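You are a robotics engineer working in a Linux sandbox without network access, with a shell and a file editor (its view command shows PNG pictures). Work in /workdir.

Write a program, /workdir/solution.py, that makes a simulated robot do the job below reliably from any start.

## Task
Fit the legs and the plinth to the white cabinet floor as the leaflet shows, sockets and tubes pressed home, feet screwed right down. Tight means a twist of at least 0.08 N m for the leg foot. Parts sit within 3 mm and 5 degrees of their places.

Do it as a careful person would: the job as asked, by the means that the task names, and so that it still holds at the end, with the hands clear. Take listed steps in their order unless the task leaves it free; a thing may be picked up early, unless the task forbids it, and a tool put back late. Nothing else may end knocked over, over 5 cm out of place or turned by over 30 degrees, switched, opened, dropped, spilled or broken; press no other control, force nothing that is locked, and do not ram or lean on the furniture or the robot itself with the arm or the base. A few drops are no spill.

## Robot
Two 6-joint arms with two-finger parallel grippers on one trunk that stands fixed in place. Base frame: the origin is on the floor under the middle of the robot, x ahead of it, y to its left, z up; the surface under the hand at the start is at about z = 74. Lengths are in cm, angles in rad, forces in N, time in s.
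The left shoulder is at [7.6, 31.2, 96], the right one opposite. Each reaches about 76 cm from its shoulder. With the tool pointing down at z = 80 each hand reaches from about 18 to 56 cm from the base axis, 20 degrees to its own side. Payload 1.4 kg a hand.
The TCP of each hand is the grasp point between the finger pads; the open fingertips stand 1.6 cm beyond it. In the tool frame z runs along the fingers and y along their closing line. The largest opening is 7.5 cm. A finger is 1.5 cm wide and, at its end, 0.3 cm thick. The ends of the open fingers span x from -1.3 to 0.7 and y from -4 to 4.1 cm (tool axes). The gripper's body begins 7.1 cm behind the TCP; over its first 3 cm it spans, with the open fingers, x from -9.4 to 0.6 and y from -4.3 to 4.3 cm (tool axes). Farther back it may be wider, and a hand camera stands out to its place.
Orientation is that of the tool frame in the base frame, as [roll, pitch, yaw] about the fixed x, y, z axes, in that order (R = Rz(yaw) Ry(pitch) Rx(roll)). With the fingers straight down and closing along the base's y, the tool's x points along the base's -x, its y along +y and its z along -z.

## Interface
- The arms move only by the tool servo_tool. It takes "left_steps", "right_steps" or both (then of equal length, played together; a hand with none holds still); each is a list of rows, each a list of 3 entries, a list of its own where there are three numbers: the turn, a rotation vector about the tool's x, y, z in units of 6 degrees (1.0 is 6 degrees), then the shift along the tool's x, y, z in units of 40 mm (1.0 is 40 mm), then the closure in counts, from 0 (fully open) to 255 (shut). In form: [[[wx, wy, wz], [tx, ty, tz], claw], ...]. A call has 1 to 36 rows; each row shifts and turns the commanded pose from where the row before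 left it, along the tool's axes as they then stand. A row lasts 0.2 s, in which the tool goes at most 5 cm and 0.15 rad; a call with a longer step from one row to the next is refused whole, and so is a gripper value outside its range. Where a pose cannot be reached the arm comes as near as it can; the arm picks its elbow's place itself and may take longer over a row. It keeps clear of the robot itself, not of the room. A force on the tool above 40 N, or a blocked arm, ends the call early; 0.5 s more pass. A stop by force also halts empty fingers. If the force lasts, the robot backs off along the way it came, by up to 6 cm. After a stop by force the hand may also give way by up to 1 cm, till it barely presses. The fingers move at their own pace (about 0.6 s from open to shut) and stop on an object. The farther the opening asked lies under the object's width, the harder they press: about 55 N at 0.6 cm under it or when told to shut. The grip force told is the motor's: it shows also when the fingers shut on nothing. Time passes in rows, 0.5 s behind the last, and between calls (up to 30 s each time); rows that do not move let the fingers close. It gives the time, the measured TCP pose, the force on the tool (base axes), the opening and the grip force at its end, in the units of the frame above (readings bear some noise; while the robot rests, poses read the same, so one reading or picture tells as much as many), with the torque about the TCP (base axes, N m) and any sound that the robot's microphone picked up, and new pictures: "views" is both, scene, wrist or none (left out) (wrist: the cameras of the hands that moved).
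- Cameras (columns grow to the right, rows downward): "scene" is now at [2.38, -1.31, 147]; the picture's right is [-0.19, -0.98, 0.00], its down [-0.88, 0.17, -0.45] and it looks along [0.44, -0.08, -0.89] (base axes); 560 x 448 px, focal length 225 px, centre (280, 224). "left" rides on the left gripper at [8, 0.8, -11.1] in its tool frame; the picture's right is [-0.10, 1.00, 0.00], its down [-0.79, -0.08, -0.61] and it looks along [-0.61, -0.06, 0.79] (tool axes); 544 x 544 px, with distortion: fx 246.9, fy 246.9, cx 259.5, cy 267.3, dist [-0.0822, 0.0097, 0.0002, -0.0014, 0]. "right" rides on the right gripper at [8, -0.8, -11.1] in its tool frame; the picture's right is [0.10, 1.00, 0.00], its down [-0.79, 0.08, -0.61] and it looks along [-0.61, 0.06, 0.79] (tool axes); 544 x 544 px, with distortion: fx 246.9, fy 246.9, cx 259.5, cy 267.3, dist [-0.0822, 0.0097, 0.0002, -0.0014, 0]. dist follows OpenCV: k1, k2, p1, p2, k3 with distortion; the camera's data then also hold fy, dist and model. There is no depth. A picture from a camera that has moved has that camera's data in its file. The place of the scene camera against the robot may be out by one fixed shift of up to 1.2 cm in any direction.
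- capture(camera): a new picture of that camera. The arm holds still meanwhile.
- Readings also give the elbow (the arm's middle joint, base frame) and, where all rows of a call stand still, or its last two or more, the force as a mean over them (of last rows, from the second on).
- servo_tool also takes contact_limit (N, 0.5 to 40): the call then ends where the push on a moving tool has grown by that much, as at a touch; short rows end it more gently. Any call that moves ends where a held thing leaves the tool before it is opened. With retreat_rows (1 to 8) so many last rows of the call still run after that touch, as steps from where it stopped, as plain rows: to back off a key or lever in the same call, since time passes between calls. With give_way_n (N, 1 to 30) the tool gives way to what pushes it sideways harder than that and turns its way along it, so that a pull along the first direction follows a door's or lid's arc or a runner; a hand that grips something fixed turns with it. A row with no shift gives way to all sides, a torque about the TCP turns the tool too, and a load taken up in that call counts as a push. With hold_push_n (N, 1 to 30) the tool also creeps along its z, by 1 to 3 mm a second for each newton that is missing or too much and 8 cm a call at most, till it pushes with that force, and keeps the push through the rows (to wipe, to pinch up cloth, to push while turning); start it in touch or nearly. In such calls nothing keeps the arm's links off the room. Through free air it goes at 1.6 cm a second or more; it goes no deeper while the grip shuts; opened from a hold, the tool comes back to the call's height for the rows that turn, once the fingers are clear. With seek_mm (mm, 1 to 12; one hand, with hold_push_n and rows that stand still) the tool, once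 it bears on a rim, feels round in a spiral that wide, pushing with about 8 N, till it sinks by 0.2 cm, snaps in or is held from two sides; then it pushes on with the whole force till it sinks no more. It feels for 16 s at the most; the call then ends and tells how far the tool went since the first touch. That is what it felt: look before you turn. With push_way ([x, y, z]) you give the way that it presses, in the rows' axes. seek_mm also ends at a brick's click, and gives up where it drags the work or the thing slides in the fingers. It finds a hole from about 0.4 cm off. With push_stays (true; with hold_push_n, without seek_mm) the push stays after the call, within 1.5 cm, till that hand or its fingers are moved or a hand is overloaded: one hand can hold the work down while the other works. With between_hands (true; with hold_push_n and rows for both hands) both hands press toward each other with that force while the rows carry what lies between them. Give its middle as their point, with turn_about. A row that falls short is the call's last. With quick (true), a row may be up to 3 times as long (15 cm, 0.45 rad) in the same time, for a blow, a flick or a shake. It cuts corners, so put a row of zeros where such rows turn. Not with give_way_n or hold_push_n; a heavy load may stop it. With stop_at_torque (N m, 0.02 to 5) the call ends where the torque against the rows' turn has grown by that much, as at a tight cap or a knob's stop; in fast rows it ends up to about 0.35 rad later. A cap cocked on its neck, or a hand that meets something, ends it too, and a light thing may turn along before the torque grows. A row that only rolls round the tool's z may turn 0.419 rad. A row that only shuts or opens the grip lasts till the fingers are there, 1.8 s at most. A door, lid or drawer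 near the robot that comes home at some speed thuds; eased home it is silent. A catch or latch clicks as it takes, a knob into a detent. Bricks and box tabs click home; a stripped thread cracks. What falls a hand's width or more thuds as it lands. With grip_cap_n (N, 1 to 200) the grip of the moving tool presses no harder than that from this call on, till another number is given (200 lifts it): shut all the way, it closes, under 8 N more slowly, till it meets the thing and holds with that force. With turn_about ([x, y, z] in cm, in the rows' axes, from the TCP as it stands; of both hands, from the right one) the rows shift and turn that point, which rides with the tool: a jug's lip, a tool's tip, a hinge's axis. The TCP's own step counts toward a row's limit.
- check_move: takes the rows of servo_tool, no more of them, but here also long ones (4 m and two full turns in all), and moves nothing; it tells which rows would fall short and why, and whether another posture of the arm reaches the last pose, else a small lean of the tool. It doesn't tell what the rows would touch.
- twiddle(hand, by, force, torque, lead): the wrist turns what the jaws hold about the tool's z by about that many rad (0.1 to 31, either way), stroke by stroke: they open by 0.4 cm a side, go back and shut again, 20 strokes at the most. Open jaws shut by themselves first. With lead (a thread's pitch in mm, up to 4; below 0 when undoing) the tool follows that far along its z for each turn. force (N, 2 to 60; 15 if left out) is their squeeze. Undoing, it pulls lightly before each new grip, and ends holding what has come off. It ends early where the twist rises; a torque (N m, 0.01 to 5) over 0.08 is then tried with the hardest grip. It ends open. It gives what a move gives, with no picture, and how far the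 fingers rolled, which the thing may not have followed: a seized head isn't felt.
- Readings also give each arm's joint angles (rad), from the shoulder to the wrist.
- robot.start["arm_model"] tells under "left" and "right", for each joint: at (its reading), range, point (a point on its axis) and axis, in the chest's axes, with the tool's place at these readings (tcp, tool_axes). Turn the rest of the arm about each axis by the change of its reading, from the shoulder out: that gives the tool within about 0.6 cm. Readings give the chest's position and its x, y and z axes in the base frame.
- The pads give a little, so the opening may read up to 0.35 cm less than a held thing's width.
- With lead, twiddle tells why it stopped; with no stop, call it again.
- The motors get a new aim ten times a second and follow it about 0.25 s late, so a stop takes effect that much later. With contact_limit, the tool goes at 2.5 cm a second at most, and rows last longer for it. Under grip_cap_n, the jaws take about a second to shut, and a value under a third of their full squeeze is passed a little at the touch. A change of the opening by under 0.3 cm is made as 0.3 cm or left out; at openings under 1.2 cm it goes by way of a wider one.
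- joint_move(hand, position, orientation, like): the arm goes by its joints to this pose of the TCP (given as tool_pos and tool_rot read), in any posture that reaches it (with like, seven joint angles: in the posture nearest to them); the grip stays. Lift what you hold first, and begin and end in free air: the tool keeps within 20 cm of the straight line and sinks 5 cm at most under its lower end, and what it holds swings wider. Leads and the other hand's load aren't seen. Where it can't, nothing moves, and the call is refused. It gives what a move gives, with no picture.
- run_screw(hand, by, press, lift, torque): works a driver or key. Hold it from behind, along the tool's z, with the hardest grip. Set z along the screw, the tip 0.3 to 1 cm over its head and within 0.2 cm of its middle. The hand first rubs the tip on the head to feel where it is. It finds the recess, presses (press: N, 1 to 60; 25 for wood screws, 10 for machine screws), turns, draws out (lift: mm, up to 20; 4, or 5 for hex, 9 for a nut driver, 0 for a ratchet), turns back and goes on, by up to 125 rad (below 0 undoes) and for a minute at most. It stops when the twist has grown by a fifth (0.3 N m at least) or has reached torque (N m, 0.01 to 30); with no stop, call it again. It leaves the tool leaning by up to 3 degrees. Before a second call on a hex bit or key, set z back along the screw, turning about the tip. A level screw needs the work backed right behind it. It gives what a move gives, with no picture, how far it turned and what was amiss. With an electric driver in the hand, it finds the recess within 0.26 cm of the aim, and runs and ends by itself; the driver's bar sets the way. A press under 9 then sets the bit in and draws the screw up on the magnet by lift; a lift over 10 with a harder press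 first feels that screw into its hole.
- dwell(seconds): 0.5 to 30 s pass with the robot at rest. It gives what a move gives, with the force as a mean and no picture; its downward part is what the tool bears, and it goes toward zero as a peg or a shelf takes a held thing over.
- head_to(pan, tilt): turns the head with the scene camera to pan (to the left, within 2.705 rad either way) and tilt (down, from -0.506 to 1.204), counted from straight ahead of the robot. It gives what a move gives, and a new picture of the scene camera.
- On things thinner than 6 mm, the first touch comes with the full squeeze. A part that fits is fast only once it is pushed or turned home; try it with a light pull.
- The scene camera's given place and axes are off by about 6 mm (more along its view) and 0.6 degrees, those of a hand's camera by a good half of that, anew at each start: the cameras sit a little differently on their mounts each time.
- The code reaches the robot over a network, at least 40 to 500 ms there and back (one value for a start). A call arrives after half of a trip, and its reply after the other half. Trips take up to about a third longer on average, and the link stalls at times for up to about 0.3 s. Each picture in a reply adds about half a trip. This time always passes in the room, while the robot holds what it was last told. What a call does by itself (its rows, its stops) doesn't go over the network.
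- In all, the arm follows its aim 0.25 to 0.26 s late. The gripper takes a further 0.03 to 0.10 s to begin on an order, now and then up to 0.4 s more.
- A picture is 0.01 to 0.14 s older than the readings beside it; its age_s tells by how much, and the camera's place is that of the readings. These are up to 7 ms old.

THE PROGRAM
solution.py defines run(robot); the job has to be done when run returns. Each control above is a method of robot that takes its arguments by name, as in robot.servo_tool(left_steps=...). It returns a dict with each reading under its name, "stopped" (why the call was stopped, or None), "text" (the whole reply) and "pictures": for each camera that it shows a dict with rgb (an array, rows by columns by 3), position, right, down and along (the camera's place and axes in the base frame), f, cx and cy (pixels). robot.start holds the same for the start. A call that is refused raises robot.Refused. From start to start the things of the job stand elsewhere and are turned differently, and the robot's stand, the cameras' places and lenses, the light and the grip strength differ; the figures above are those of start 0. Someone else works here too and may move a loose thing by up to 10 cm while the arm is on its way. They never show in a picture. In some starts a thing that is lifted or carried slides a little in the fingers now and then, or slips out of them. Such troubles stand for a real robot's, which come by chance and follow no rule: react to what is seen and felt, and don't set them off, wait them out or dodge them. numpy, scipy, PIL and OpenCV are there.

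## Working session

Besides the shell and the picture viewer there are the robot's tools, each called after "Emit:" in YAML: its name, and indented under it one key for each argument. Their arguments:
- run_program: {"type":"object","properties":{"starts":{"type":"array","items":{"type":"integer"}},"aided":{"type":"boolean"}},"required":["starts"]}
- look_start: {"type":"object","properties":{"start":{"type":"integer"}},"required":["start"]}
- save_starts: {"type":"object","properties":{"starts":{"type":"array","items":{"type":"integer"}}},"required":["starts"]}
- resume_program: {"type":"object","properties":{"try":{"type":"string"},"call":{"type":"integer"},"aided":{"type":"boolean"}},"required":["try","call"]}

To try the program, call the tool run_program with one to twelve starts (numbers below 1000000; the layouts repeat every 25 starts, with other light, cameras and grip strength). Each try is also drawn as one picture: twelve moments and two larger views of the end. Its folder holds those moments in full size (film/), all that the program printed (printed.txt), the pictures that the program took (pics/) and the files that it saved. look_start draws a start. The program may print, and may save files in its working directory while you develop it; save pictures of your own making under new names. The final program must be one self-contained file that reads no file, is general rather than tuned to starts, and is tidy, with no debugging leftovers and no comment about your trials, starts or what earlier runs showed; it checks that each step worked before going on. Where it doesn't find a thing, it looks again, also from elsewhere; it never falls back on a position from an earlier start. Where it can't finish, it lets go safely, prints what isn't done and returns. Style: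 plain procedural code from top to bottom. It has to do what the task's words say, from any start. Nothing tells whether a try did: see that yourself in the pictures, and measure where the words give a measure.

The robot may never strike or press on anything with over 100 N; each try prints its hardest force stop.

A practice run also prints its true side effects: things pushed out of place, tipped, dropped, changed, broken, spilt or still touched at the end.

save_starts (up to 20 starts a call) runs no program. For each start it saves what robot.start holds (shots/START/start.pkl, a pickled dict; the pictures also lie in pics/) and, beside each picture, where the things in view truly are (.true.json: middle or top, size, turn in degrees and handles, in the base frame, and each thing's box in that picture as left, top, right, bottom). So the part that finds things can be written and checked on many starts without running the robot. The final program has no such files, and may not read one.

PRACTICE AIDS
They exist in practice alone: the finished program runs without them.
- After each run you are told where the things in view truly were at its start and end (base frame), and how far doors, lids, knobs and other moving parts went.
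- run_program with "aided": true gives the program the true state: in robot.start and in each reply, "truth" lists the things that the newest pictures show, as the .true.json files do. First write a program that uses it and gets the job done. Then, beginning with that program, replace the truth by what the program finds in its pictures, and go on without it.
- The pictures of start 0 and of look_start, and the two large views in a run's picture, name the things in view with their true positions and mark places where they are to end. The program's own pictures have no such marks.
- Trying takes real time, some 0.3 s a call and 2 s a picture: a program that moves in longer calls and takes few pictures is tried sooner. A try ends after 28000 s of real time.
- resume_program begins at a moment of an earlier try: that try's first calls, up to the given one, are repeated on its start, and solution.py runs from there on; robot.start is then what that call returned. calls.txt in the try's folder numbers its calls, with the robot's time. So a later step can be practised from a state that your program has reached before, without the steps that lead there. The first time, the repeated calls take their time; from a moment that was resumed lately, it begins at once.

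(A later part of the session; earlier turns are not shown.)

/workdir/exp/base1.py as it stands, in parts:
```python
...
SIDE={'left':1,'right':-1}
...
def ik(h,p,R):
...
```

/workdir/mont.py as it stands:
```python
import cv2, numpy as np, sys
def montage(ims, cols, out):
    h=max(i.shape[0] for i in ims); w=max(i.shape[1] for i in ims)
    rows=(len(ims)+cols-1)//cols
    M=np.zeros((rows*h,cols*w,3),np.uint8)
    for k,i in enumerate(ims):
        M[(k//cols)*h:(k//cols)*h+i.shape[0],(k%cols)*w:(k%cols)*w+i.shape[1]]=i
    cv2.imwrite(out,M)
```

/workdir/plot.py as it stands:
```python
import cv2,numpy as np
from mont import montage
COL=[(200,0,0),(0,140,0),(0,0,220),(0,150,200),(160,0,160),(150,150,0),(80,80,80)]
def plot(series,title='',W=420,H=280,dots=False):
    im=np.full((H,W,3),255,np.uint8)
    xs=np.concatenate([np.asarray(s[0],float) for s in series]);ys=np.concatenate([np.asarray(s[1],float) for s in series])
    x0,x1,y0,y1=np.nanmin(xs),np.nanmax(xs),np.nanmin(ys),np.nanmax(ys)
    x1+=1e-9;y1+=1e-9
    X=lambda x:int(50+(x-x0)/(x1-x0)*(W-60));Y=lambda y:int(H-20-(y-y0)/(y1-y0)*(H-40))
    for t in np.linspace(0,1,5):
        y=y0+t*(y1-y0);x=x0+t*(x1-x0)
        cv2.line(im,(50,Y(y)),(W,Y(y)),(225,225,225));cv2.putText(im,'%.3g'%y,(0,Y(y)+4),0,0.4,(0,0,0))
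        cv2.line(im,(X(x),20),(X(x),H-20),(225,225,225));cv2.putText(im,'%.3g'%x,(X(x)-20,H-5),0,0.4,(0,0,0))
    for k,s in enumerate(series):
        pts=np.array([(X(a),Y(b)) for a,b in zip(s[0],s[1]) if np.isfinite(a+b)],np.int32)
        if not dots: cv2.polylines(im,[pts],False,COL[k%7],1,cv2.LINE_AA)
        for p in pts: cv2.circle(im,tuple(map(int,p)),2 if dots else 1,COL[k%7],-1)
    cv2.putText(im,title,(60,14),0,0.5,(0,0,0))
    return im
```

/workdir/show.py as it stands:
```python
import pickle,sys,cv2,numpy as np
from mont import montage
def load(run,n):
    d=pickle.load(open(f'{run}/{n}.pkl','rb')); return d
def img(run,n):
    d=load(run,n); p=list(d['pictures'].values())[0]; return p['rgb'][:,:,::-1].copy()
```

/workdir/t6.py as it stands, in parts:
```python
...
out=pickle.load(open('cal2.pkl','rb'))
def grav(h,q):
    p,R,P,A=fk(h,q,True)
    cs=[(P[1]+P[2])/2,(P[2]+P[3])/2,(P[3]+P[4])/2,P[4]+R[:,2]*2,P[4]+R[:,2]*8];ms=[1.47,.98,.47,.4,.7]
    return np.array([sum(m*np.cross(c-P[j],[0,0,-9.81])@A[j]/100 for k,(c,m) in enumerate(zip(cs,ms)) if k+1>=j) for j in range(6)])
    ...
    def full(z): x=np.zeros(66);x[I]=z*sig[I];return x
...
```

View /workdir/v/a.png

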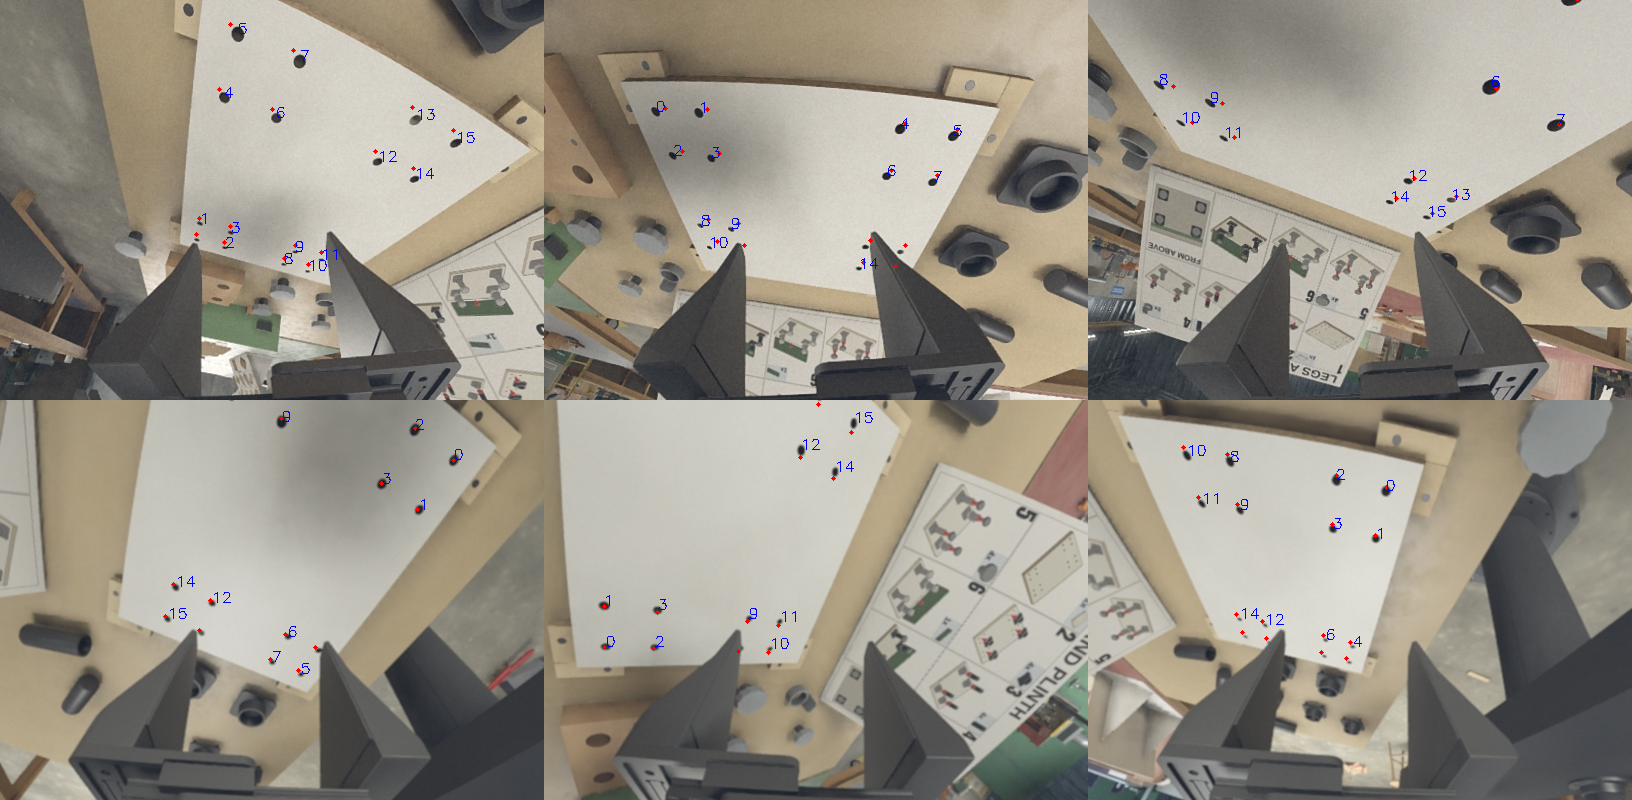

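```bash
cd /workdir
cat > t8.py <<'E'
from t3 import *
exec(open('t6.py').read().split('import sys')[0])
np.set_printoptions(precision=1)
for s in out:
  for h in SIDE:
    O=[o for o in out[s] if o['h']==h]
    q=np.array([ik(h,*o['tool']) for o in O]);qc=np.array([o['qc'] for o in O]);g=np.array([grav(h,x) for x in q])[1:]
    d=np.diff(q,axis=0);lag=(qc-q)[1:]*1000;txt=''
    for j in range(6):
        m=abs(d[:,j])>.04;sg=np.sign(d[m,j]);A=np.c_[sg,sg*abs(g[m,j]),g[m,j],sg*0+1]
        x=np.linalg.solve(A.T@A+np.eye(4)*.01,A.T@lag[m,j]);txt+=f'{x} {np.std(A@x-lag[m,j]):.1f}|'
    print(s,h[0],txt)
print(g.min(0),g.max(0))
E
python3 t8.py; python3 -c "
from show import *
L=[e for e in pickle.load(open('runs/006_start10/log.pkl','rb')) if e['tag']=='g']
montage([cv2.resize(e['r']['pictures']['scene']['rgb'][130:290,200:360,::-1],None,fx=3,fy=3,interpolation=cv2.INTER_CUBIC) for e in L[::2]],3,'v/a.png')"
```

```text
0 l [ 6.  0.  0. -0.] 1.8|[31.1  0.3 -0.2 -0.4] 6.6|[ 48.   -4.5   7.2 -52.8] 11.0|[21.1  0.8 -8.3 12.1] 5.3|[16.5 14.5  8.  -2.3] 2.4|[16.8 -0.   0.  -0.2] 2.4|
0 r [4.7 0.  0.  0.7] 2.9|[17.   1.1 -1.1  2.6] 5.1|[-14.    5.8  -0.8   5. ] 9.6|[16.2  7.9 -4.3 -0.3] 6.1|[19.3  5.9 -0.2 -0.9] 1.9|[13.7  0.  -0.   0. ] 3.1|
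10 l [ 5.4  0.   0.  -1.1] 2.4|[-1.4  3.1  0.7 -9. ] 3.7|[18.9 -0.3 -7.7 33. ] 4.6|[12.1 11.2 -2.   3. ] 3.9|[14.7  6.2  3.9  1.6] 2.3|[15.4 -0.   0.  -0.3] 2.1|
10 r [ 5.   0.   0.  -0.1] 2.4|[15.3  1.2  0.1 -2.1] 3.6|[ 7.9  1.8  0.7 -8.3] 5.0|[20.1  7.  -4.9  2.9] 4.0|[17.9 -0.7  2.8 -1. ] 2.8|[12.1  0.  -0.  -1.9] 2.4|
8 l [5.7 0.  0.  0.1] 1.9|[ 4.3  2.6 -1.1  6.2] 3.3|[ 48.8  -5.6   2.3 -15.9] 4.8|[21.7  5.5 -0.2  1.8] 3.0|[21.5 -1.8  0.6 -0.7] 2.0|[14.3 -0.  -0.   1. ] 2.0|
8 r [ 7.2  0.   0.  -2. ] 2.1|[ 8.2  2.  -0.1 -5.1] 2.6|[-24.9   7.9  -2.2   8.2] 3.4|[18.9  2.   3.9 -1.2] 3.6|[17.  -0.8 -2.5  1.9] 2.6|[16.1 -0.   0.  -1.5] 2.4|
[ 0.   5.2  4.7 -0.4 -0.3 -0. ] [ 0.  11.3  5.8  1.   0.2  0. ]
```

View /workdir/v/a.png

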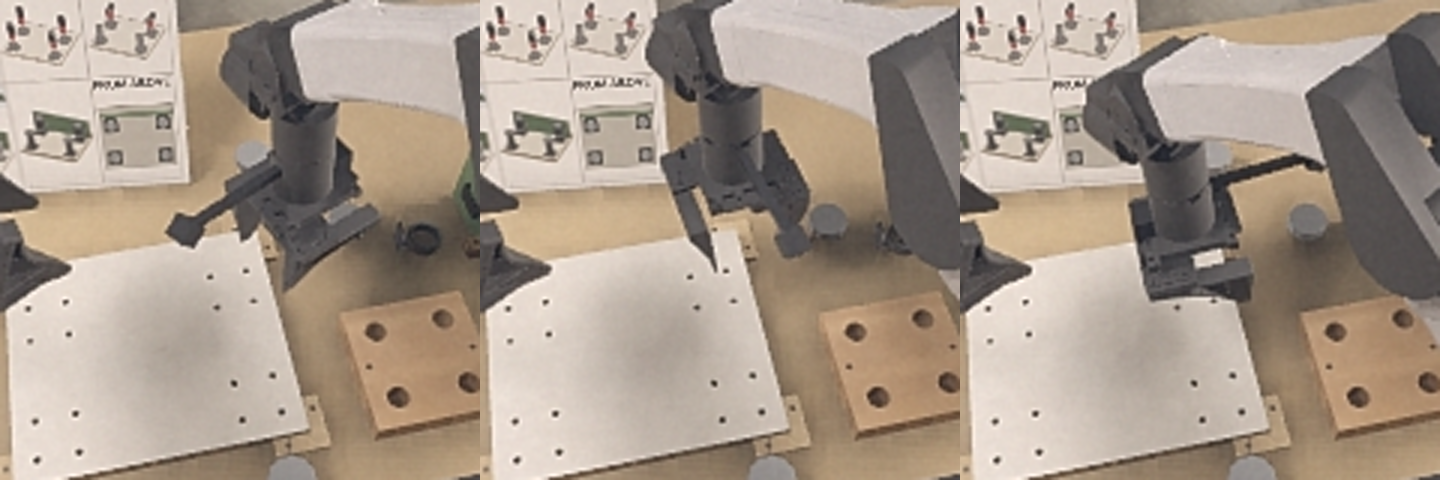

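```bash
cd /workdir; cat > src/a_head.py <<'E'
"""Fit four legs and the plinth to the cabinet floor, in the order of the leaflet.

Lengths are in cm, angles in rad, forces in N. Poses are 4 x 4 matrices in the work
frame: its origin is on the table under the middle of the cabinet floor, x points to
the plinth's side and z up.
"""
from types import SimpleNamespace

import cv2
import numpy as np
from numpy.linalg import inv, norm
from scipy.spatial.transform import Rotation

DEG = np.pi / 180
X, Y, Z = np.eye(3)

job = SimpleNamespace()


class Setback(Exception):
    """A step did not work out; look again and start it anew."""


# ---------------------------------------------------------------- geometry

def unit(v):
    return v / np.maximum(norm(v, axis=-1, keepdims=True), 1e-9)


def shift(v):
    v = np.asarray(v, float)
    T = np.zeros(v.shape[:-1] + (4, 4)) + np.eye(4)
    T[..., :3, 3] = v
    return T


def turn(axis, angle=1.0):
    w = np.asarray(axis, float) * np.asarray(angle, float)[..., None]
    T = shift(w * 0)
    T[..., :3, :3] = Rotation.from_rotvec(w.reshape(-1, 3)).as_matrix().reshape(w.shape + (3,))
    return T


def frame(x, y, z, origin):
    T = shift(origin)
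    u, _, vt = np.linalg.svd(np.stack([x, y, z], -1))
    T[..., :3, :3] = u @ vt
    return T


def apply(T, points):
    return points @ np.swapaxes(T[..., :3, :3], -1, -2) + T[..., None, :3, 3]


def spot(T, point=(0, 0, 0)):
    return T[..., :3, :3] @ np.asarray(point, float) + T[..., :3, 3]


def nudged(T, step):
    """T shifted by step[:3] and turned about its own origin by step[3:], in outer axes."""
    moved = turn(step[..., 3:]) @ T
    moved[..., :3, 3] = T[..., :3, 3] + step[..., :3]
    return moved


def step_to(A, B):
    """The step that nudges A onto B."""
    return np.r_[spot(B) - spot(A), Rotation.from_matrix(B[:3, :3] @ A[:3, :3].T).as_rotvec()]


def lean(T):
    return np.arccos(np.clip(T[..., 2, 2], -1, 1))


def jacobian(function, x, h=1e-4):
    y = function(x)
    return y, np.stack([(function(x + d) - y) / h for d in np.eye(len(x)) * h], -1)


E
cat > src/b_arm.py <<'E'
# ---------------------------------------------------------------- the arm's model

LINKS = np.array([[2, 0, 0], [0, 0, 26.4], [24.5, 0, 6], [7.4, 0, 0], [0, 0, 0], [16.63, 0, -4.4]])
AXES = np.array([Z, Y, Y, Y, Z, X])
FLANGE = turn(Y, 90 * DEG)
DOWN = turn(Y, 180 * DEG)
LOWEST = np.array([-2.0, -1.5, -1.24, -1.52, -1.5, -2.04])
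HIGHEST = np.array([2.0, 2.04, 1.46, 1.52, 1.5, 2.04])
STIFFNESS = np.array([80, 80, 80, 10, 10, 10])                 # N m / rad
FRICTION = np.array([6, 8, 8, 18, 17, 14]) * 1e-3              # lag of a moving joint, rad
LOAD_FRICTION = np.array([2, 2, 2, 8, 8, 8]) * 1e-3            # and its growth, rad / N m
DAMPING = np.array([0.05, 0.05, 0.05, 0.15, 0.12, 0.1])        # s
BACKLASH = np.array([0.18, 0.08, 0.01, 0.05, 0.13, 0.08]) * DEG
MASSES = np.array([0, 1.47, 0.98, 0.47, 0.4, 0.7])
ROW_TIME = 0.2

# What is learnt anew in each job: joint zeros, pose of the shoulder, pose of the camera on
# its mount, and the flex of the joints.
ERROR_MEAN = np.r_[np.zeros(10), -0.9 * DEG, np.zeros(7), np.array([0, .04, .04, .35, .3, 0]) * DEG]
ERROR_SPREAD = np.r_[np.array([.5, .5, .5, 3, 3, 3]) * DEG, 2, 2, 1, np.array([.3, .4, 1]) * DEG,
                     .25, .25, .25, np.full(3, .3 * DEG), np.array([.01, .01, .02, .1, .1, .01]) * DEG]


def joint_frames(q):
    """The frames of the six joints and of the tool, from the shoulder."""
    frames, T = [], np.eye(4)
    turns = turn(AXES, q)
    for j in range(6):
        frames.append(T @ turns[..., j, :, :])
        T = frames[-1] @ shift(LINKS[j])
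    return np.stack(frames + [T @ FLANGE], -3)


def joint_angles(T):
    """Joint angles for tool poses given from the shoulder; nan where out of reach."""
    wrist = spot(T, [-4.4, 0, -16.63])
    swing = np.arctan2(wrist[..., 1], wrist[..., 0])
    M = turn(Z, -swing) @ T @ FLANGE.T
    pitch = np.arctan2(-M[..., 2, 0], M[..., 0, 0])
    out = norm(wrist[..., :2], axis=-1) - 2 - 7.4 * np.cos(pitch)
    up = wrist[..., 2] + 7.4 * np.sin(pitch)
    upper, fore = norm(LINKS[1]), norm(LINKS[2])
    cosine = (out ** 2 + up ** 2 - upper ** 2 - fore ** 2) / (2 * upper * fore)
    bend = np.arccos(np.where(abs(cosine) <= 1, cosine, np.nan))
    shoulder = np.arctan2(out, up) - np.arctan2(fore * np.sin(bend), upper + fore * np.cos(bend))
    elbow = bend - np.arctan2(LINKS[2, 0], LINKS[2, 2])
    return np.stack([swing, shoulder, elbow, pitch - shoulder - elbow,
                     np.arcsin(np.clip(M[..., 1, 0], -1, 1)),
                     np.arctan2(-M[..., 1, 2], M[..., 1, 1])], -1)


def joint_rates(q, point=(0, 0, 0)):
    """How a point of the tool shifts, and the tool turns, with each joint (6 x 6)."""
    frames = joint_frames(q)
    axes = np.einsum("jab,jb->ja", frames[:6, :3, :3], AXES)
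    return np.c_[np.cross(axes, spot(frames[6], point) - spot(frames[:6])), axes].T


def weight_torque(q):
    frames = joint_frames(q)
    origins = spot(frames)
    middles = (origins[:6] + origins[1:]) / 2
    middles[4:] = origins[4] + np.outer([2, 8], frames[6, :3, 2])
    axes = np.einsum("jab,jb->ja", frames[:6, :3, :3], AXES)
    levers = np.array([MASSES[j:] @ (middles[j:] - origins[j]) for j in range(6)])
    return np.sum(np.cross(levers, -0.0981 * Z) * axes, 1)


def shoulder_pose(arm, errors=None):
    return nudged(arm.shoulder, (arm.errors if errors is None else errors)[6:12])


def tool_pose(arm, q=None):
    return shoulder_pose(arm) @ joint_frames(arm.q if q is None else q)[..., 6, :, :]


def posture(arm, T, margin=0.05):
    """The arm's true joint angles for tool poses; nan where it can't take them."""
    q = joint_angles(inv(shoulder_pose(arm)) @ T)
    motor = q - arm.errors[:6]
    within = np.all((motor > LOWEST + margin) & (motor < HIGHEST - margin), -1)
    return np.where(within[..., None], q, np.nan)


def true_angles(arm, errors):
    torque = weight_torque(arm.motor) - arm.effort
    return arm.motor + errors[:6] + errors[18:] * torque - BACKLASH * arm.way


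def camera_pose(arm, errors):
    tool = shoulder_pose(arm, errors) @ joint_frames(true_angles(arm, errors))[6]
    return tool @ nudged(arm.mount, errors[12:18])


def read_pose(reply, hand):
    T = shift(reply[hand + "_tool_pos"])
    T[:3, :3] = Rotation.from_euler("xyz", reply[hand + "_tool_rot"]).as_matrix()
    return T


def given_camera(picture):
    return frame(picture["right"], picture["down"], picture["along"], picture["position"])


def read_arm(arm, reply):
    """Take over a reply's readings; the tool's pose is told more finely than the joints."""
    a = reply[arm.name + "_joint angles"]
    motor = np.array([-arm.side * a[0], a[1], a[3] - np.pi / 2, a[4],
                      arm.side * (a[5] - np.pi / 2), -arm.side * a[6]])
    weights = np.array([100, 100, 100, 2000, 2000, 2000])
    miss = step_to(joint_frames(motor)[6], inv(arm.root) @ read_pose(reply, arm.name)) * weights
    rates = joint_rates(motor) * weights[:, None]
    motor += np.linalg.solve(rates.T @ rates + 1e6 * np.eye(6), rates.T @ miss)
    if arm.motor is not None:
        arm.way = np.clip(arm.way + (motor - arm.motor) / np.maximum(BACKLASH, 0.002), -1, 1)
    arm.motor = motor
    arm.q = true_angles(arm, arm.errors)
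    arm.opening = reply[arm.name + "_gripper_width"]
    arm.reply = reply


def make_arm(name, side):
    start = job.robot.start
    arm = SimpleNamespace(
        name=name, side=side, root=shift([6, 30 * side, 96]), shoulder=shift([6, 30 * side, 96]),
        mount=inv(read_pose(start, name)) @ given_camera(start["pictures"][name]),
        errors=ERROR_MEAN.copy(), doubt=np.diag(ERROR_SPREAD ** 2), lag=np.zeros((2, 6)),
        motor=None, way=np.zeros(6), effort=np.zeros(6), claw=0, load=None, grip=None)
    read_arm(arm, start)
    arm.command = arm.motor.copy()
    return arm


E
cat > src/c_motion.py <<'E'
# ---------------------------------------------------------------- driving the joints

def closure(opening):
    return int(np.clip(round(255 * (1 - opening / 7.5)), 0, 255))


def command_rows(arm, commands):
    """servo_tool's rows for a run of motor commands; long steps are split up."""
    rows, last = [], arm.command
    for command in commands:
        pieces = 1
        while True:
            between = np.linspace(last, command, pieces + 1)
            poses = joint_frames(between)[:, 6]
            steps = inv(poses[:-1]) @ poses[1:]
            turns = Rotation.from_matrix(steps[:, :3, :3]).as_rotvec()
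            if norm(turns, axis=1).max() < 0.145 and norm(spot(steps), axis=1).max() < 4.8:
                break
            pieces += 1
        for w, t, q in zip(turns, spot(steps), between[1:]):
            rows.append(([(w / (6 * DEG)).tolist(), (t / 4).tolist(), arm.claw], q))
        last = command
    return rows


def take_up_command(arm):
    """After a stop the commanded pose is unknown: set it to where the tool is."""
    arm.command = np.clip(arm.motor, LOWEST, HIGHEST)
    T = arm.root @ joint_frames(arm.command)[6]
    arm.effort = np.zeros(6)
    try:
        read_arm(arm, job.robot.joint_move(
            hand=arm.name, position=spot(T).tolist(), like=arm.reply[arm.name + "_joint angles"],
            orientation=Rotation.from_matrix(T[:3, :3]).as_euler("xyz").tolist()))
    except job.robot.Refused:
        pass


def send(arm, commands, picture=False):
    rows = command_rows(arm, np.clip(commands, LOWEST, HIGHEST))
    while rows:
        batch, rows = rows[:36], rows[36:]
        reply = job.robot.servo_tool(**{arm.name + "_steps": [row for row, _ in batch]},
                                     views="wrist" if picture and not rows else "none")
        arm.command = batch[-1][1]
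        read_arm(arm, reply)
        if reply["stopped"]:
            take_up_command(arm)
            raise Setback(f"the {arm.name} arm was stopped: {reply['stopped']}")


def motor_command(arm, q, way, effort):
    """The command that brings the joints to q, moving them this way against their friction."""
    torque = weight_torque(q) - effort
    lag = FRICTION + LOAD_FRICTION * abs(torque) + np.where(way > 0, arm.lag[0], arm.lag[1])
    return q - arm.errors[:6] - arm.errors[18:] * torque + way * (lag + BACKLASH) + effort / STIFFNESS


def effort_for(arm, q, wrench=np.zeros(6), point=(0, 0, 0)):
    """Joint torques that bear the load and exert a wrench (N, N cm) at a point of the tool."""
    effort = joint_rates(q, point).T @ np.ravel(np.reshape(wrench, (2, 3)) @ shoulder_pose(arm)[:3, :3])
    if arm.load:
        effort += joint_rates(q, spot(arm.grip))[2] * arm.load.kind.weight
    return effort / 100


def follow(arm, path, rest=2, picture=False, learn=True):
    """Go through free air along a run of postures, one a row."""
    commands, last, way = [], arm.q, np.zeros(6)
    turned_at = arm.q.copy()
    for q in list(path) + [path[-1]] * rest:
        new_way = np.where(abs(q - last) > 1e-4, np.sign(q - last), way)
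        turned_at = np.where(new_way != way, last, turned_at)
        way = new_way
        arm.effort = effort_for(arm, q)
        commands.append(motor_command(arm, q, way, arm.effort) + DAMPING * (q - last) / ROW_TIME)
        last = q
    send(arm, commands, picture)
    if learn and rest >= 2:
        short = np.clip((last - arm.q) * way, -0.01, 0.01)
        telling = (abs(last - turned_at) > 0.012) | (short > 0)
        arm.lag += 0.5 * short * telling * np.array([way > 0, way < 0])
        arm.lag = np.clip(arm.lag, -0.012, 0.02)


def eased(rows):
    """Shares of a way, row by row, that start and end gently."""
    t = np.arange(1, rows + 1) / rows
    return t * t * (3 - 2 * t)


def straight_path(arm, goal, speed):
    start = tool_pose(arm)
    step = step_to(start, goal)
    rows = int(max(norm(step[:3]), 20 * norm(step[3:])) / (speed * ROW_TIME)) + 2
    path = posture(arm, nudged(start, np.outer(eased(rows), step)), 0.0)
    if np.isnan(path[-1]).any():
        raise Setback("a pose is out of reach")
    return path[~np.isnan(path).any(1)]


def glide(arm, goal, speed=5.0, **options):
    follow(arm, straight_path(arm, goal, speed), **options)


def swing_path(start, goal, pace=1.0):
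    poses = joint_frames(np.linspace(start, goal, 9))[:, 6]
    steps = np.array([step_to(a, b) for a, b in zip(poses, poses[1:])])
    rows = 8 * max(norm(steps[:, :3], axis=1).max() / 2.8, norm(steps[:, 3:], axis=1).max() / 0.085)
    return start + np.outer(eased(int(rows / pace) + 3), goal - start)


def set_fingers(arm, opening, rows=2, picture=False):
    arm.claw = closure(opening)
    send(arm, [arm.command] * rows, picture)


E
cat > src/e_camera.py <<'E'
# ---------------------------------------------------------------- cameras

def make_view(picture, pose):
    lens = np.array([[picture["f"], 0, picture["cx"]],
                     [0, picture.get("fy", picture["f"]), picture["cy"]], [0, 0, 1]])
    return SimpleNamespace(rgb=np.asarray(picture["rgb"], np.float32), pose=pose, lens=lens, arm=None,
                           dist=np.asarray(picture.get("dist", np.zeros(5)), float))


def project(view, points, pose=None):
    """Pixels of points; those behind the camera or far outside its field land far off."""
    pose = view.pose if pose is None else pose
    local = (points - spot(pose)) @ pose[:3, :3]
    x, y = np.moveaxis(np.clip(local[..., :2] / np.maximum(local[..., 2:], 1e-3), -3, 3), -1, 0)
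    k1, k2, p1, p2, k3 = view.dist
    r2 = x * x + y * y
    radial = 1 + r2 * (k1 + r2 * (k2 + r2 * k3))
    bent = np.stack([x * radial + 2 * p1 * x * y + p2 * (r2 + 2 * x * x),
                     y * radial + 2 * p2 * x * y + p1 * (r2 + 2 * y * y)], -1)
    return bent * np.diag(view.lens)[:2] + view.lens[:2, 2]


def rays(view, pixels):
    flat = cv2.undistortPointsIter(np.array(pixels, float).reshape(-1, 1, 2), view.lens, view.dist,
                                   None, None, (cv2.TERM_CRITERIA_COUNT, 20, 0))[:, 0]
    return unit(np.c_[flat, np.ones(len(flat))]) @ view.pose[:3, :3].T


def sample(image, pixels):
    """Values of an image at pixels given as (rows, columns, 2); zero outside it."""
    return cv2.remap(image, np.ascontiguousarray(pixels, np.float32), None, cv2.INTER_LINEAR)


def plane_grid(xs, ys, z):
    return np.stack(np.broadcast_arrays(xs[:, None], ys[None], z), -1)


def warmth(rgb):
    """High on wood, about zero on white, grey and black, whatever the shade."""
    return (rgb[..., 0] - rgb[..., 2]) / (rgb[..., 0] + rgb[..., 2] + 10)


def find_floor(view):
    """The pose of the cabinet floor in the base frame: a white board with wood all round."""
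    cell = 0.25
    grid = plane_grid(np.arange(10, 95, cell), np.arange(-60, 60, cell), TABLE_HEIGHT + FLOOR_TOP)
    top = sample(view.rgb, project(view, grid))
    white = np.log(top[..., 2] + 10) - 3 * warmth(top)
    around = plane_grid(np.arange(-80, 81) * cell, np.arange(-80, 81) * cell, 0)
    best = (0.6, None)
    for yaw in np.arange(-20, 20.1, 0.5) * DEG:
        outside = (abs(apply(turn(Z, -yaw), around))[..., :2] - FLOOR_HALF).max(-1)
        pattern = (np.clip(-outside / 0.3, -1, 1) * (abs(outside) < 2.5)).astype(np.float32)
        band = (abs(outside) < 2.5).astype(np.float32)
        pattern -= band * pattern.sum() / band.sum()
        match = cv2.matchTemplate(white, pattern / (band.sum() / 2), cv2.TM_CCORR)
        _, score, _, (j, i) = cv2.minMaxLoc(match)
        if score > best[0]:
            best = (score, shift(grid[i + 80, j + 80] - FLOOR_TOP * Z) @ turn(Z, yaw))
    return best[1]


def dark_dots(view):
    """Middles and areas of the small dark dots on white."""
    smooth = cv2.GaussianBlur(view.rgb, (0, 0), 0.8)
    grey = smooth.mean(2)
    ground = cv2.morphologyEx(grey, cv2.MORPH_CLOSE, np.ones((31, 31)))
    shade = grey / (ground + 1)
    count, labels, stats, _ = cv2.connectedComponentsWithStats((shade < 0.7).astype(np.uint8))
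    dots = []
    for label in range(1, count):
        x, y, w, h, area = stats[label]
        if not 6 <= area <= 900 or area < 0.45 * w * h or min(x, y) < 4 or max(x + w, y + h) > len(grey) - 4:
            continue
        box = np.s_[y - 4:y + h + 4, x - 4:x + w + 4]
        dot = cv2.dilate((labels[box] == label).astype(np.uint8), np.ones((3, 3)))
        ring = cv2.dilate(dot, np.ones((5, 5))) > cv2.dilate(dot, np.ones((3, 3)))
        level = np.median(grey[box][ring])
        if level < 60 or grey[box][ring].min() < 0.82 * level or warmth(smooth[box][ring].mean(0)) > 0.13:
            continue
        weight = np.clip((0.9 - grey[box] / level) / 0.35, 0, 1) * dot
        rows, columns = np.mgrid[box]
        if weight.sum() > 3:
            dots.append([np.average(columns, weights=weight), np.average(rows, weights=weight), area])
    return np.array(dots).reshape(-1, 3)


def match_holes(view, slack):
    """Pair dots with the floor's holes; the camera may point off by slack."""
    dots = dark_dots(view)
    if len(dots) < 2:
        return dots[:0, :2], HOLES[:0]
    seen = rays(view, dots[:, :2])
    far = norm(HOLES - spot(view.pose), axis=1)
    expected = unit(HOLES - spot(view.pose))
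    sides = [project(view, HOLES + HOLE_RADIUS * d) - project(view, HOLES) for d in (X, Y)]
    areas = np.pi * abs(sides[0][:, 0] * sides[1][:, 1] - sides[0][:, 1] * sides[1][:, 0])
    alike = abs(np.log((dots[:, 2:] + 8) / (1.15 * areas + 8))) < 0.4 + 2 * slack
    i, j = np.nonzero(alike & (norm(seen[:, None] - expected, axis=2) < slack))
    if not len(i):
        return dots[:0, :2], HOLES[:0]
    rolls = np.linspace(-0.5, 0.5, 7)[:, None] * slack
    turns = (turn(expected[j], rolls) @ turn(np.cross(seen[i], expected[j]))).reshape(-1, 4, 4)
    misses = norm(apply(turns, seen)[:, :, None] - expected, axis=3) * far + 99 * ~alike
    reach = min(0.3 + 8 * slack, 1.8)
    misses = misses[np.maximum(0, 1 - misses.min(1) / reach).sum(1).argmax()]
    found = misses.min(0) < reach
    return dots[misses.argmin(0)[found], :2], HOLES[found]


def calibrate(arm, view):
    """Refine the arm's errors, and this view's pose, on the holes that it shows."""
    _, rates = jacobian(lambda e: step_to(view.pose, camera_pose(arm, e)), arm.errors)
    jitter = np.diag(np.r_[np.full(3, 0.04), np.full(3, 0.1 * DEG)] ** 2)
    doubt = rates @ arm.doubt @ rates.T + jitter
    slack = 0.02 + 2 * np.sqrt(np.trace(doubt[3:, 3:]) + np.trace(doubt[:3, :3]) / 900)
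    pixels, holes = match_holes(view, slack)
    while len(holes) >= (9 if slack > 0.15 else 3):
        step = np.zeros(6)
        for _ in range(4):
            miss, slope = jacobian(
                lambda s: (project(view, holes, nudged(view.pose, s)) - pixels).ravel() / 0.25, step)
            known = slope.T @ slope + inv(doubt)
            step -= np.linalg.solve(known, slope.T @ miss + inv(doubt) @ step)
        miss = norm(miss.reshape(-1, 2), axis=1)
        if miss.max() < 2.5:
            if step @ inv(doubt) @ step < 40:
                gain = arm.doubt @ rates.T @ inv(doubt)
                arm.errors = arm.errors + gain @ step
                arm.doubt = arm.doubt - gain @ (doubt - inv(known)) @ gain.T
                arm.q = true_angles(arm, arm.errors)
            view.pose = nudged(view.pose, step)
            return len(holes)
        keep = miss < miss.max()
        pixels, holes = pixels[keep], holes[keep]
    return 0


def hand_view(arm):
    """The picture that came with the last move, or else a new one."""
    if arm.name not in arm.reply["pictures"] or arm.reply is job.robot.start:
        send(arm, [arm.command], picture=True)
    view = make_view(arm.reply["pictures"].pop(arm.name), camera_pose(arm, arm.errors))
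    view.arm = arm
    view.holes = calibrate(arm, view)
    view.tool = view.pose @ inv(nudged(arm.mount, arm.errors[12:18]))
    return view


E
cat > src/d_parts.py <<'E'
TABLE_HEIGHT = 74.0
FLOOR_TOP = 1.8
FLOOR_HALF = np.array([13.0, 15.0])
LEGS = np.array([[5.2, -10.5, 0], [5.2, 10.5, 0], [-8.5, -10.5, 0], [-8.5, 10.5, 0]])
HOLES = np.array([leg + [x, y, FLOOR_TOP] for leg in LEGS for x in (-2.1, 2.1) for y in (-2.1, 2.1)])
HOLE_RADIUS = 0.4
E
cat > t.py <<'E'
import pickle,json,time
exec(''.join(open('src/'+f).read() for f in ['a_head.py','b_arm.py','c_motion.py','d_parts.py','e_camera.py']))
np.set_printoptions(precision=2,suppress=True)
for s in range(25):
    d=pickle.load(open(f'shots/{s}/start.pkl','rb'));p=d['pictures']['scene']
    b=[t for t in json.load(open(f'shots/{s}/pics/000_scene.true.json'))['things'] if t['name']=='plinth board'][0]['centre']
    t=time.time();T=find_floor(make_view(p,given_camera(p)))
    print(s,None if T is None else step_to(shift([b[0]+.5,b[1]+41.6,74]),T)[[0,1,5]]*[1,1,57],round(time.time()-t,1),end=' | ')
E
python3 t.py
```

```text
0 [ 1.25  0.75 -0.5 ] 0.3 | 1 [0.5  0.25 0.5 ] 0.3 | 2 [ 1.  -1.  -0.5] 0.2 | 3 [ 0.5 -0.5  0.5] 0.2 | 4 [1.5 0.  0.5] 0.2 | 5 [ 1.   0.  -0.5] 0.2 | 6 [1.  0.  0.5] 0.3 | 7 [ 0.75 -0.5   0.5 ] 0.2 | 8 [2.5  1.25 0.99] 0.2 | 9 [ 0.   -0.25  0.5 ] 0.2 | 10 [1.5 0.5 0.5] 0.2 | 11 [-0.5  1.5  0.5] 0.2 | 12 [-0.25  0.75  0.  ] 0.2 | 13 [0.5 0.  0.5] 0.2 | 14 [0.75 0.25 0.5 ] 0.2 | 15 [ 0.75  0.75 -0.5 ] 0.2 | 16 [ 0.   0.  -0.5] 0.2 | 17 [0.75 0.5  0.5 ] 0.3 | 18 None 0.3 | 19 [ 0.    0.25 -0.5 ] 0.2 | 20 [ 1.    0.5  -0.99] 0.3 | 21 [ 1.75  0.25 -0.5 ] 0.2 | 22 [ 1.    0.25 -0.5 ] 0.2 | 23 None 0.3 | 24 [0.75 1.   0.5 ] 0.2 | 
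```

```bash
cd /workdir; sed -i 's/best = (0.6, None)/best = (0.35, None)/' src/e_camera.py; cat > build.py <<'E'
import sys,glob
def source(extra=()):
    return ''.join(open(f).read() for f in sorted(glob.glob('/workdir/src/*.py'))+list(extra))
if __name__=='__main__':
    extra=(['exp/dev.py']+[a for a in sys.argv[1:] if a!='dev']) if len(sys.argv)>1 else []
    s=source(extra); compile(s,'solution.py','exec'); open('solution.py','w').write(s); print(s.count('\n'),'lines')
E
cat > exp/dev.py <<'E'

# ======== dev harness
import pickle, time, os
np.set_printoptions(precision=2, suppress=True, linewidth=200)
DEV = SimpleNamespace(n=0, tag='', truth=[], F=None, clock=0, calls=0)
class Spy:
    def __init__(s, r):
        s.r = r; s.start = r.start; s.Refused = r.Refused; s.note(r.start)
    def note(s, out):
        if 'clock' in out: DEV.clock = out['clock']
        if out.get('truth') is not None:
            DEV.truth = out['truth']
            for t in DEV.truth:
                if DEV.F is None and t['name'] == 'plinth board': DEV.F = np.array([t['centre'][0] + .5, t['centre'][1] + 41.6, 74])
    def __getattr__(s, k):
        f = getattr(s.r, k)
        def g(**kw):
            DEV.calls += 1
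            out = f(**kw); s.note(out)
            for key in out:
                if 'sound' in key or 'heard' in key: print(f'      [{DEV.calls}] {key}: {out[key]}')
            return out
        return g
def truth(name):
    return [(np.array(t['centre']) - DEV.F, t['yaw'], t['tilt']) for t in DEV.truth if name in t['name']]
def near_truth(name, p):
    L = truth(name)
    return min(L, key=lambda t: norm(t[0] - p)) if L else None
def dump(view):
    d = dict(rgb=view.rgb.astype(np.uint8), pose=view.pose, lens=view.lens, dist=view.dist, tag=DEV.tag, truth=DEV.truth, F=DEV.F, call=DEV.calls)
    if view.arm: d.update(hand=view.arm.name, tool=view.tool, opening=view.arm.opening, holes=view.holes)
    d['job'] = {k: v for k, v in vars(job).items() if k != 'robot'}
    keep = [a.reply for a in job.arms]
    for a in job.arms: a.reply = {k: v for k, v in a.reply.items() if k != 'pictures'}
    pickle.dump(d, open(f'v{DEV.n:03d}.pkl', 'wb')); DEV.n += 1
    for a, r in zip(job.arms, keep): a.reply = r
_hand_view = hand_view
def hand_view(arm):
    v = _hand_view(arm); dump(v); return v
E
cat > exp/boot.py <<'E'
def aim(arm,p,tilt=0,side=0,roll=0,az=None):
    p=np.array(p,float);d=p-spot(shoulder_pose(arm));az=np.arctan2(d[1],d[0]) if az is None else az*DEG
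    return shift(p)@turn(Z,az)@turn(Y,-tilt*DEG)@turn(X,side*DEG)@turn(Z,roll*DEG)@DOWN
def go(arm,T,pic=False,say=False):
    q=posture(arm,T)
    if np.isnan(q).any(): print('unreachable',spot(T));return False
    follow(arm,swing_path(arm.q,q),picture=pic)
    if say: print(arm.name,'err',(arm.q-q)*1000,step_to(T,tool_pose(arm))[:3]*10)
    return True
def park(arm): follow(arm,swing_path(arm.q,np.array([arm.side*1.5,.2,-.1,1.3,0,0])),rest=0)
def boot(robot):
    job.robot=Spy(robot);job.arms=[make_arm('left',1),make_arm('right',-1)]
    for a in job.arms: park(a)
    p=job.robot.capture(camera='scene')['pictures']['scene'];v=make_view(p,given_camera(p));F=find_floor(v);v.pose=inv(F)@v.pose;dump(v)
    for a in job.arms:
        a.shoulder=inv(F)@a.root
        for p,t,s,r in [([0,0,20],10,0,0),([-4,0,14],20,15,70),([-4,0,14],20,-15,-70),([-4,a.side*6,10],40,0,0)]:
            while np.isnan(posture(a,aim(a,p,t,s,r))).any(): p=np.array(p)+unit((spot(a.shoulder)-p)*[1,1,0])
            go(a,aim(a,p,t,s,r),True,True);v=hand_view(a);print('   holes',v.holes,a.errors[:6]/DEG,a.errors[6:9],a.errors[12:15],np.sqrt(np.diag(a.doubt))[12:15])
        park(a)
    return job.arms
E
cat > exp/e5.py <<'E'
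def run(robot):
    L,R=boot(robot)
    def shot(a,T,tag):
        if go(a,T,True,True): DEV.tag=tag;v=hand_view(a);print('  ',DEV.n-1,tag,v.holes)
    F=DEV.F
    def P(x,y,z): return np.array([x,y,74+z])-F
    go(R,aim(R,P(45,-28,20),20))
    shot(R,aim(R,P(50,-31,7),5),'clip')
    shot(R,aim(R,P(46,-31,6),35),'clip')
    shot(R,aim(R,P(48,-24,6),45),'foot')
    shot(R,aim(R,P(48,-31,8),10,az=-70),'clip')
    shot(R,aim(R,P(48,-28,7),40,az=-70),'clip')
    go(R,aim(R,P(45,-28,20),20))
    shot(R,aim(R,P(32,-38,13),0),'slot')
    shot(R,aim(R,P(36,-39,13),-10),'slot')
    shot(R,aim(R,P(29,-44,13),0,az=-90),'slot')
    shot(R,aim(R,P(29,-34,13),20,az=-90),'slot')
    shot(R,aim(R,P(29,-36,7),35,az=-90),'slot')
    go(R,aim(R,P(35,-28,20),20))
    go(R,aim(R,P(45,-12,12),0,az=0))
    go(L,aim(L,P(45,12,25),40))
    shot(L,aim(L,P(45,3,17),55,az=-80),'grip')
    for yaw in (-70,-30,40,90,130):
        go(R,aim(R,P(45,-12,12),0,az=yaw));DEV.tag='grip';hand_view(L)
    set_fingers(R,0,4);go(R,aim(R,P(45,-12,12),0,az=90));hand_view(L);set_fingers(R,7.5,4)
    go(R,aim(R,P(35,-28,20),20));park(R)
    for y,z,x in [(18,20,70),(2,20,68),(16,9,66),(2,9,65)]: shot(L,aim(L,P(x,y,z),62),'leaflet')
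    go(L,aim(L,P(45,12,25),40))
    shot(L,aim(L,P(52,25,13),5),'tube')
    shot(L,aim(L,P(47,25,12),30),'tube')
    shot(L,aim(L,P(33,23,7),0),'socket')
    shot(L,aim(L,P(29,23,7),40),'socket')
    shot(L,aim(L,P(29,30,6),45,az=45),'socket')
E
python3 build.py exp/boot.py exp/e5.py
```

```text
577 lines
```

Emit:
run_program:
  starts: [10]
  aided: true

```text
start 10: the program ran to its end; ended at 213 s after 57 calls; force stops 0; side effects: none; picture: runs/007_start10/film.png
truly, at the start (base frame, cm): plinth clip middle [44.0, -47.9, 75.7], turned -18.0 degrees; plinth clip middle [47.7, -33.3, 75.7], turned -8.0 degrees; plinth board middle [39.0, -40.6, 78.9], turned -180.0 degrees; leg socket middle [31.0, 22.8, 75.6], turned -96.0 degrees; leg tube middle [54.5, 25.9, 75.6], turned -113.0 degrees; leg foot middle [28.1, -49.6, 75.7], turned -59.0 degrees; leg socket middle [31.8, 37.1, 75.6], turned -142.0 degrees; leg tube middle [47.8, 24.5, 78.2], turned -80.0 degrees; leg foot middle [62.9, -16.0, 75.7], turned 160.0 degrees; leg socket middle [39.7, 23.7, 75.6], turned -67.0 degrees; leg tube middle [63.2, 41.0, 75.6], turned 159.0 degrees; leg foot middle [50.6, -24.9, 75.7], turned 115.0 degrees; leg socket middle [48.0, 37.4, 75.6], turned 138.0 degrees; leg tube middle [54.2, 51.8, 75.6], turned -155.0 degrees; leg foot middle [21.4, -10.7, 75.7], turned -75.0 degrees; cabinet floor middle [39.5, 1.0, 74.9], turned -90.0 degrees
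truly, at the end (base frame, cm): plinth clip middle [44.0, -47.9, 75.7], turned -18.0 degrees; plinth clip middle [47.6, -33.5, 75.7], turned -7.0 degrees; plinth board middle [39.0, -40.6, 78.9], turned -180.0 degrees; leg socket middle [31.0, 22.8, 75.6], turned -96.0 degrees; leg tube middle [54.5, 25.9, 75.6], turned -113.0 degrees; leg foot middle [28.1, -49.6, 75.7], turned -59.0 degrees; leg socket middle [31.8, 37.1, 75.6], turned -142.0 degrees; leg tube middle [47.8, 24.5, 78.2], turned -80.0 degrees; leg foot middle [62.9, -16.0, 75.7], turned 160.0 degrees; leg socket middle [39.7, 23.7, 75.6], turned -67.0 degrees; leg tube middle [63.2, 41.0, 75.6], turned 159.0 degrees; leg foot middle [50.6, -24.9, 75.7], turned 115.0 degrees; leg socket middle [48.0, 37.4, 75.6], turned 138.0 degrees; leg tube middle [54.2, 51.8, 75.6], turned -155.0 degrees; leg foot middle [21.4, -10.7, 75.7], turned -75.0 degrees; cabinet floor middle [39.5, 1.0, 74.9], turned -90.0 degrees
.38 -2.7 ] [ 0.52  0.9  -0.39]
   holes 9 [-0.06  0.06 -0.2  -0.48  2.31  2.89] [ 1.13 -0.24 -0.38] [-0.28 -0.21  0.32] [0.07 0.07 0.18]
right err [ -1.03  10.9  -21.08  16.47  16.71  10.82] [-2.14  1.81  0.26]
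   holes 13 [-0.05  0.17  0.11  2.97 -0.46 -0.34] [ 2.56  0.74 -0.12] [-0.04 -0.02  0.01] [0.25 0.25 0.24]
right err [ 0.13  7.14  0.42  0.37 -0.15 -5.31] [-0.35 -0.47 -2.94]
   holes 11 [ 0.16  0.05  0.18  3.84 -0.54  0.65] [ 3.27  0.17 -0.38] [-0.2  -0.08  0.06] [0.11 0.15 0.24]
right err [-0.12  1.56 -5.58 -1.8  -4.56  7.53] [2.13 1.32 1.31]
   holes 12 [ 0.16 -0.01 -0.22  4.2  -0.76  0.67] [ 3.3   0.11 -0.4 ] [-0.21  0.04  0.21] [0.07 0.08 0.2 ]
right err [-3.17  1.73  2.69 -3.61  8.4  -5.79] [-0.3  -0.34 -1.  ]
   holes 12 [ 0.2   0.04 -0.22  4.15 -0.87  0.82] [ 3.36  0.02 -0.27] [-0.2   0.03  0.28] [0.07 0.07 0.18]
right err [ 2.9   0.6   6.96 -4.08  0.71  0.21] [-1.38  1.37 -1.82]
   9 clip 0
right err [-1.5  -2.29 -2.46 -3.89  0.56 -2.3 ] [ 2.2  -0.64  1.92]
   10 clip 0
right err [-0.42 -9.2   5.84 -7.35  1.42  3.51] [0.52 0.31 2.9 ]
   11 foot 3
right err [ 1.21  2.84 -5.55  7.37  4.63 -4.55] [-0.39  1.22  0.25]
   12 clip 0
right err [ 1.82 -0.15 -3.29 15.5  -6.36  0.48] [-2.09 -0.77  1.05]
   13 clip 0
right err [ -0.62   3.11  -9.92   2.41  -0.81 -10.58] [ 2.23 -1.52  1.21]
   14 slot 3
right err [-0.75  2.16  1.83 -1.95 -1.42 -4.62] [-0.51 -0.53 -1.04]
   15 slot 0
right err [ 0.3  -2.78  4.83  8.87  0.93 -1.19] [-2.64  2.5  -0.02]
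   16 slot 0
right err [ -0.51 -13.67   6.31   3.18  -2.04  -2.26] [-1.94 -0.27  1.2 ]
   17 slot 0
right err [ 2.31 -2.24  0.02 -5.42 -0.77  2.27] [1.83 0.37 0.48]
   18 slot 0
left err [ 1.85 -0.28  1.72 -1.88 -0.78  3.55] [ 0.44  0.72 -0.19]
   19 grip 8
left err [ 0.15 -0.59  3.45 -0.35  4.61 -0.32] [-0.46  0.94 -1.07]
   26 leaflet 0
left err [-4.02 -0.52  1.38 15.22  2.27 -1.13] [-3.3  -1.15 -3.18]
   27 leaflet 0
left err [ 2.78  2.78  2.53 -6.31 -0.39  0.52] [ 0.21  1.66 -1.45]
   28 leaflet 0
left err [-2.22 -1.28 -1.1  13.37 -0.51  0.21] [-2.07 -0.71 -1.3 ]
   29 leaflet 0
left err [  1.97  13.89 -22.63  10.66   6.77  -2.64] [ 1.77  1.76 -0.76]
   30 tube 4
left err [ 3.81 -2.99  8.25 -9.97  2.19  0.38] [-0.07  1.98 -0.52]
   31 tube 4
left err [ 0.32 -4.33 -2.28  1.37  3.1   3.13] [1.34 0.44 1.55]
   32 socket 5
left err [  10.96  134.74 -189.88  163.2   -11.05    5.07] [21.32 -4.64  3.53]
   33 socket 4
left err [  13.94   89.75 -176.08  159.61   -4.79    9.97] [23.23 -4.55  8.85]
   34 socket 0
```

```bash
cd /workdir; cat > show.py <<'E'
import pickle,sys,cv2,glob,numpy as np
from mont import montage
def rundir(r): return sorted(glob.glob(f'/workdir/runs/{r}*'))[-1]
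def load(r,n): return pickle.load(open(f'{rundir(r)}/v{n:03d}.pkl','rb'))
def img(r,n,crop=True):
    d=load(r,n);im=d['rgb'][:,:,::-1]
    if 'hand' in d: im=im[::-1,::-1][140 if crop else 0:]
    im=im.copy();cv2.putText(im,f"{n} {d['tag']}",(5,16),0,.5,(0,0,255));return im
if __name__=='__main__':
    montage([img(sys.argv[1],int(n)) for n in sys.argv[2:]],3,'v/a.png')
E
python3 -c "
from show import *
for n in (33,34):
  a=load('007',n)['job']['arms'][0];print(a.motor,a.command,[l for l in a.reply['text'].split('\n') if '_' not in l.split(':')[0]])
montage([cv2.resize(img('007',n)[20:330,40:520],None,fx=1.7,fy=1.7,interpolation=cv2.INTER_CUBIC) for n in (26,27,28,29)],2,'v/b.png')
"; python3 show.py 007 19 20 21 22 23 25
```

```text
[-0.25419979 -0.09430906  1.15686366 -0.06775932 -0.0563369  -0.05255287] [-0.27195049 -0.24484657  1.35721636 -0.24567966 -0.05848156 -0.07200537] ['clock: 208.7', "left hand out of reach, approached as far as the arm can: row 8 (row 8: the arm would meet the robot's body; short by 0.4 cm and 0.035 rad)", "left joints allow a turn about the tool's z of: [2.269, -2.094]", 'chest position: [-0.01, 0.0, 96.01]', 'chest axes: [[1.0, 0.0, 0.0], [0.0, 1.0, 0.0], [0.0, 0.0, 1.0]]', 'head pan, tilt: [-0.197, 1.014]']
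[-0.2934715   0.04013187  1.07792523  0.11904844  0.63657107 -0.9935501 ] [-0.3191998  -0.04080474  1.26836048 -0.03043954  0.65487152 -1.01924662] ['clock: 213.2', "left joints allow a turn about the tool's z of: [0.524, -1.047]", 'chest position: [-0.01, 0.0, 96.01]', 'chest axes: [[1.0, 0.0, 0.0], [0.0, 1.0, 0.0], [0.0, 0.0, 1.0]]', 'head pan, tilt: [-0.197, 1.014]']
```

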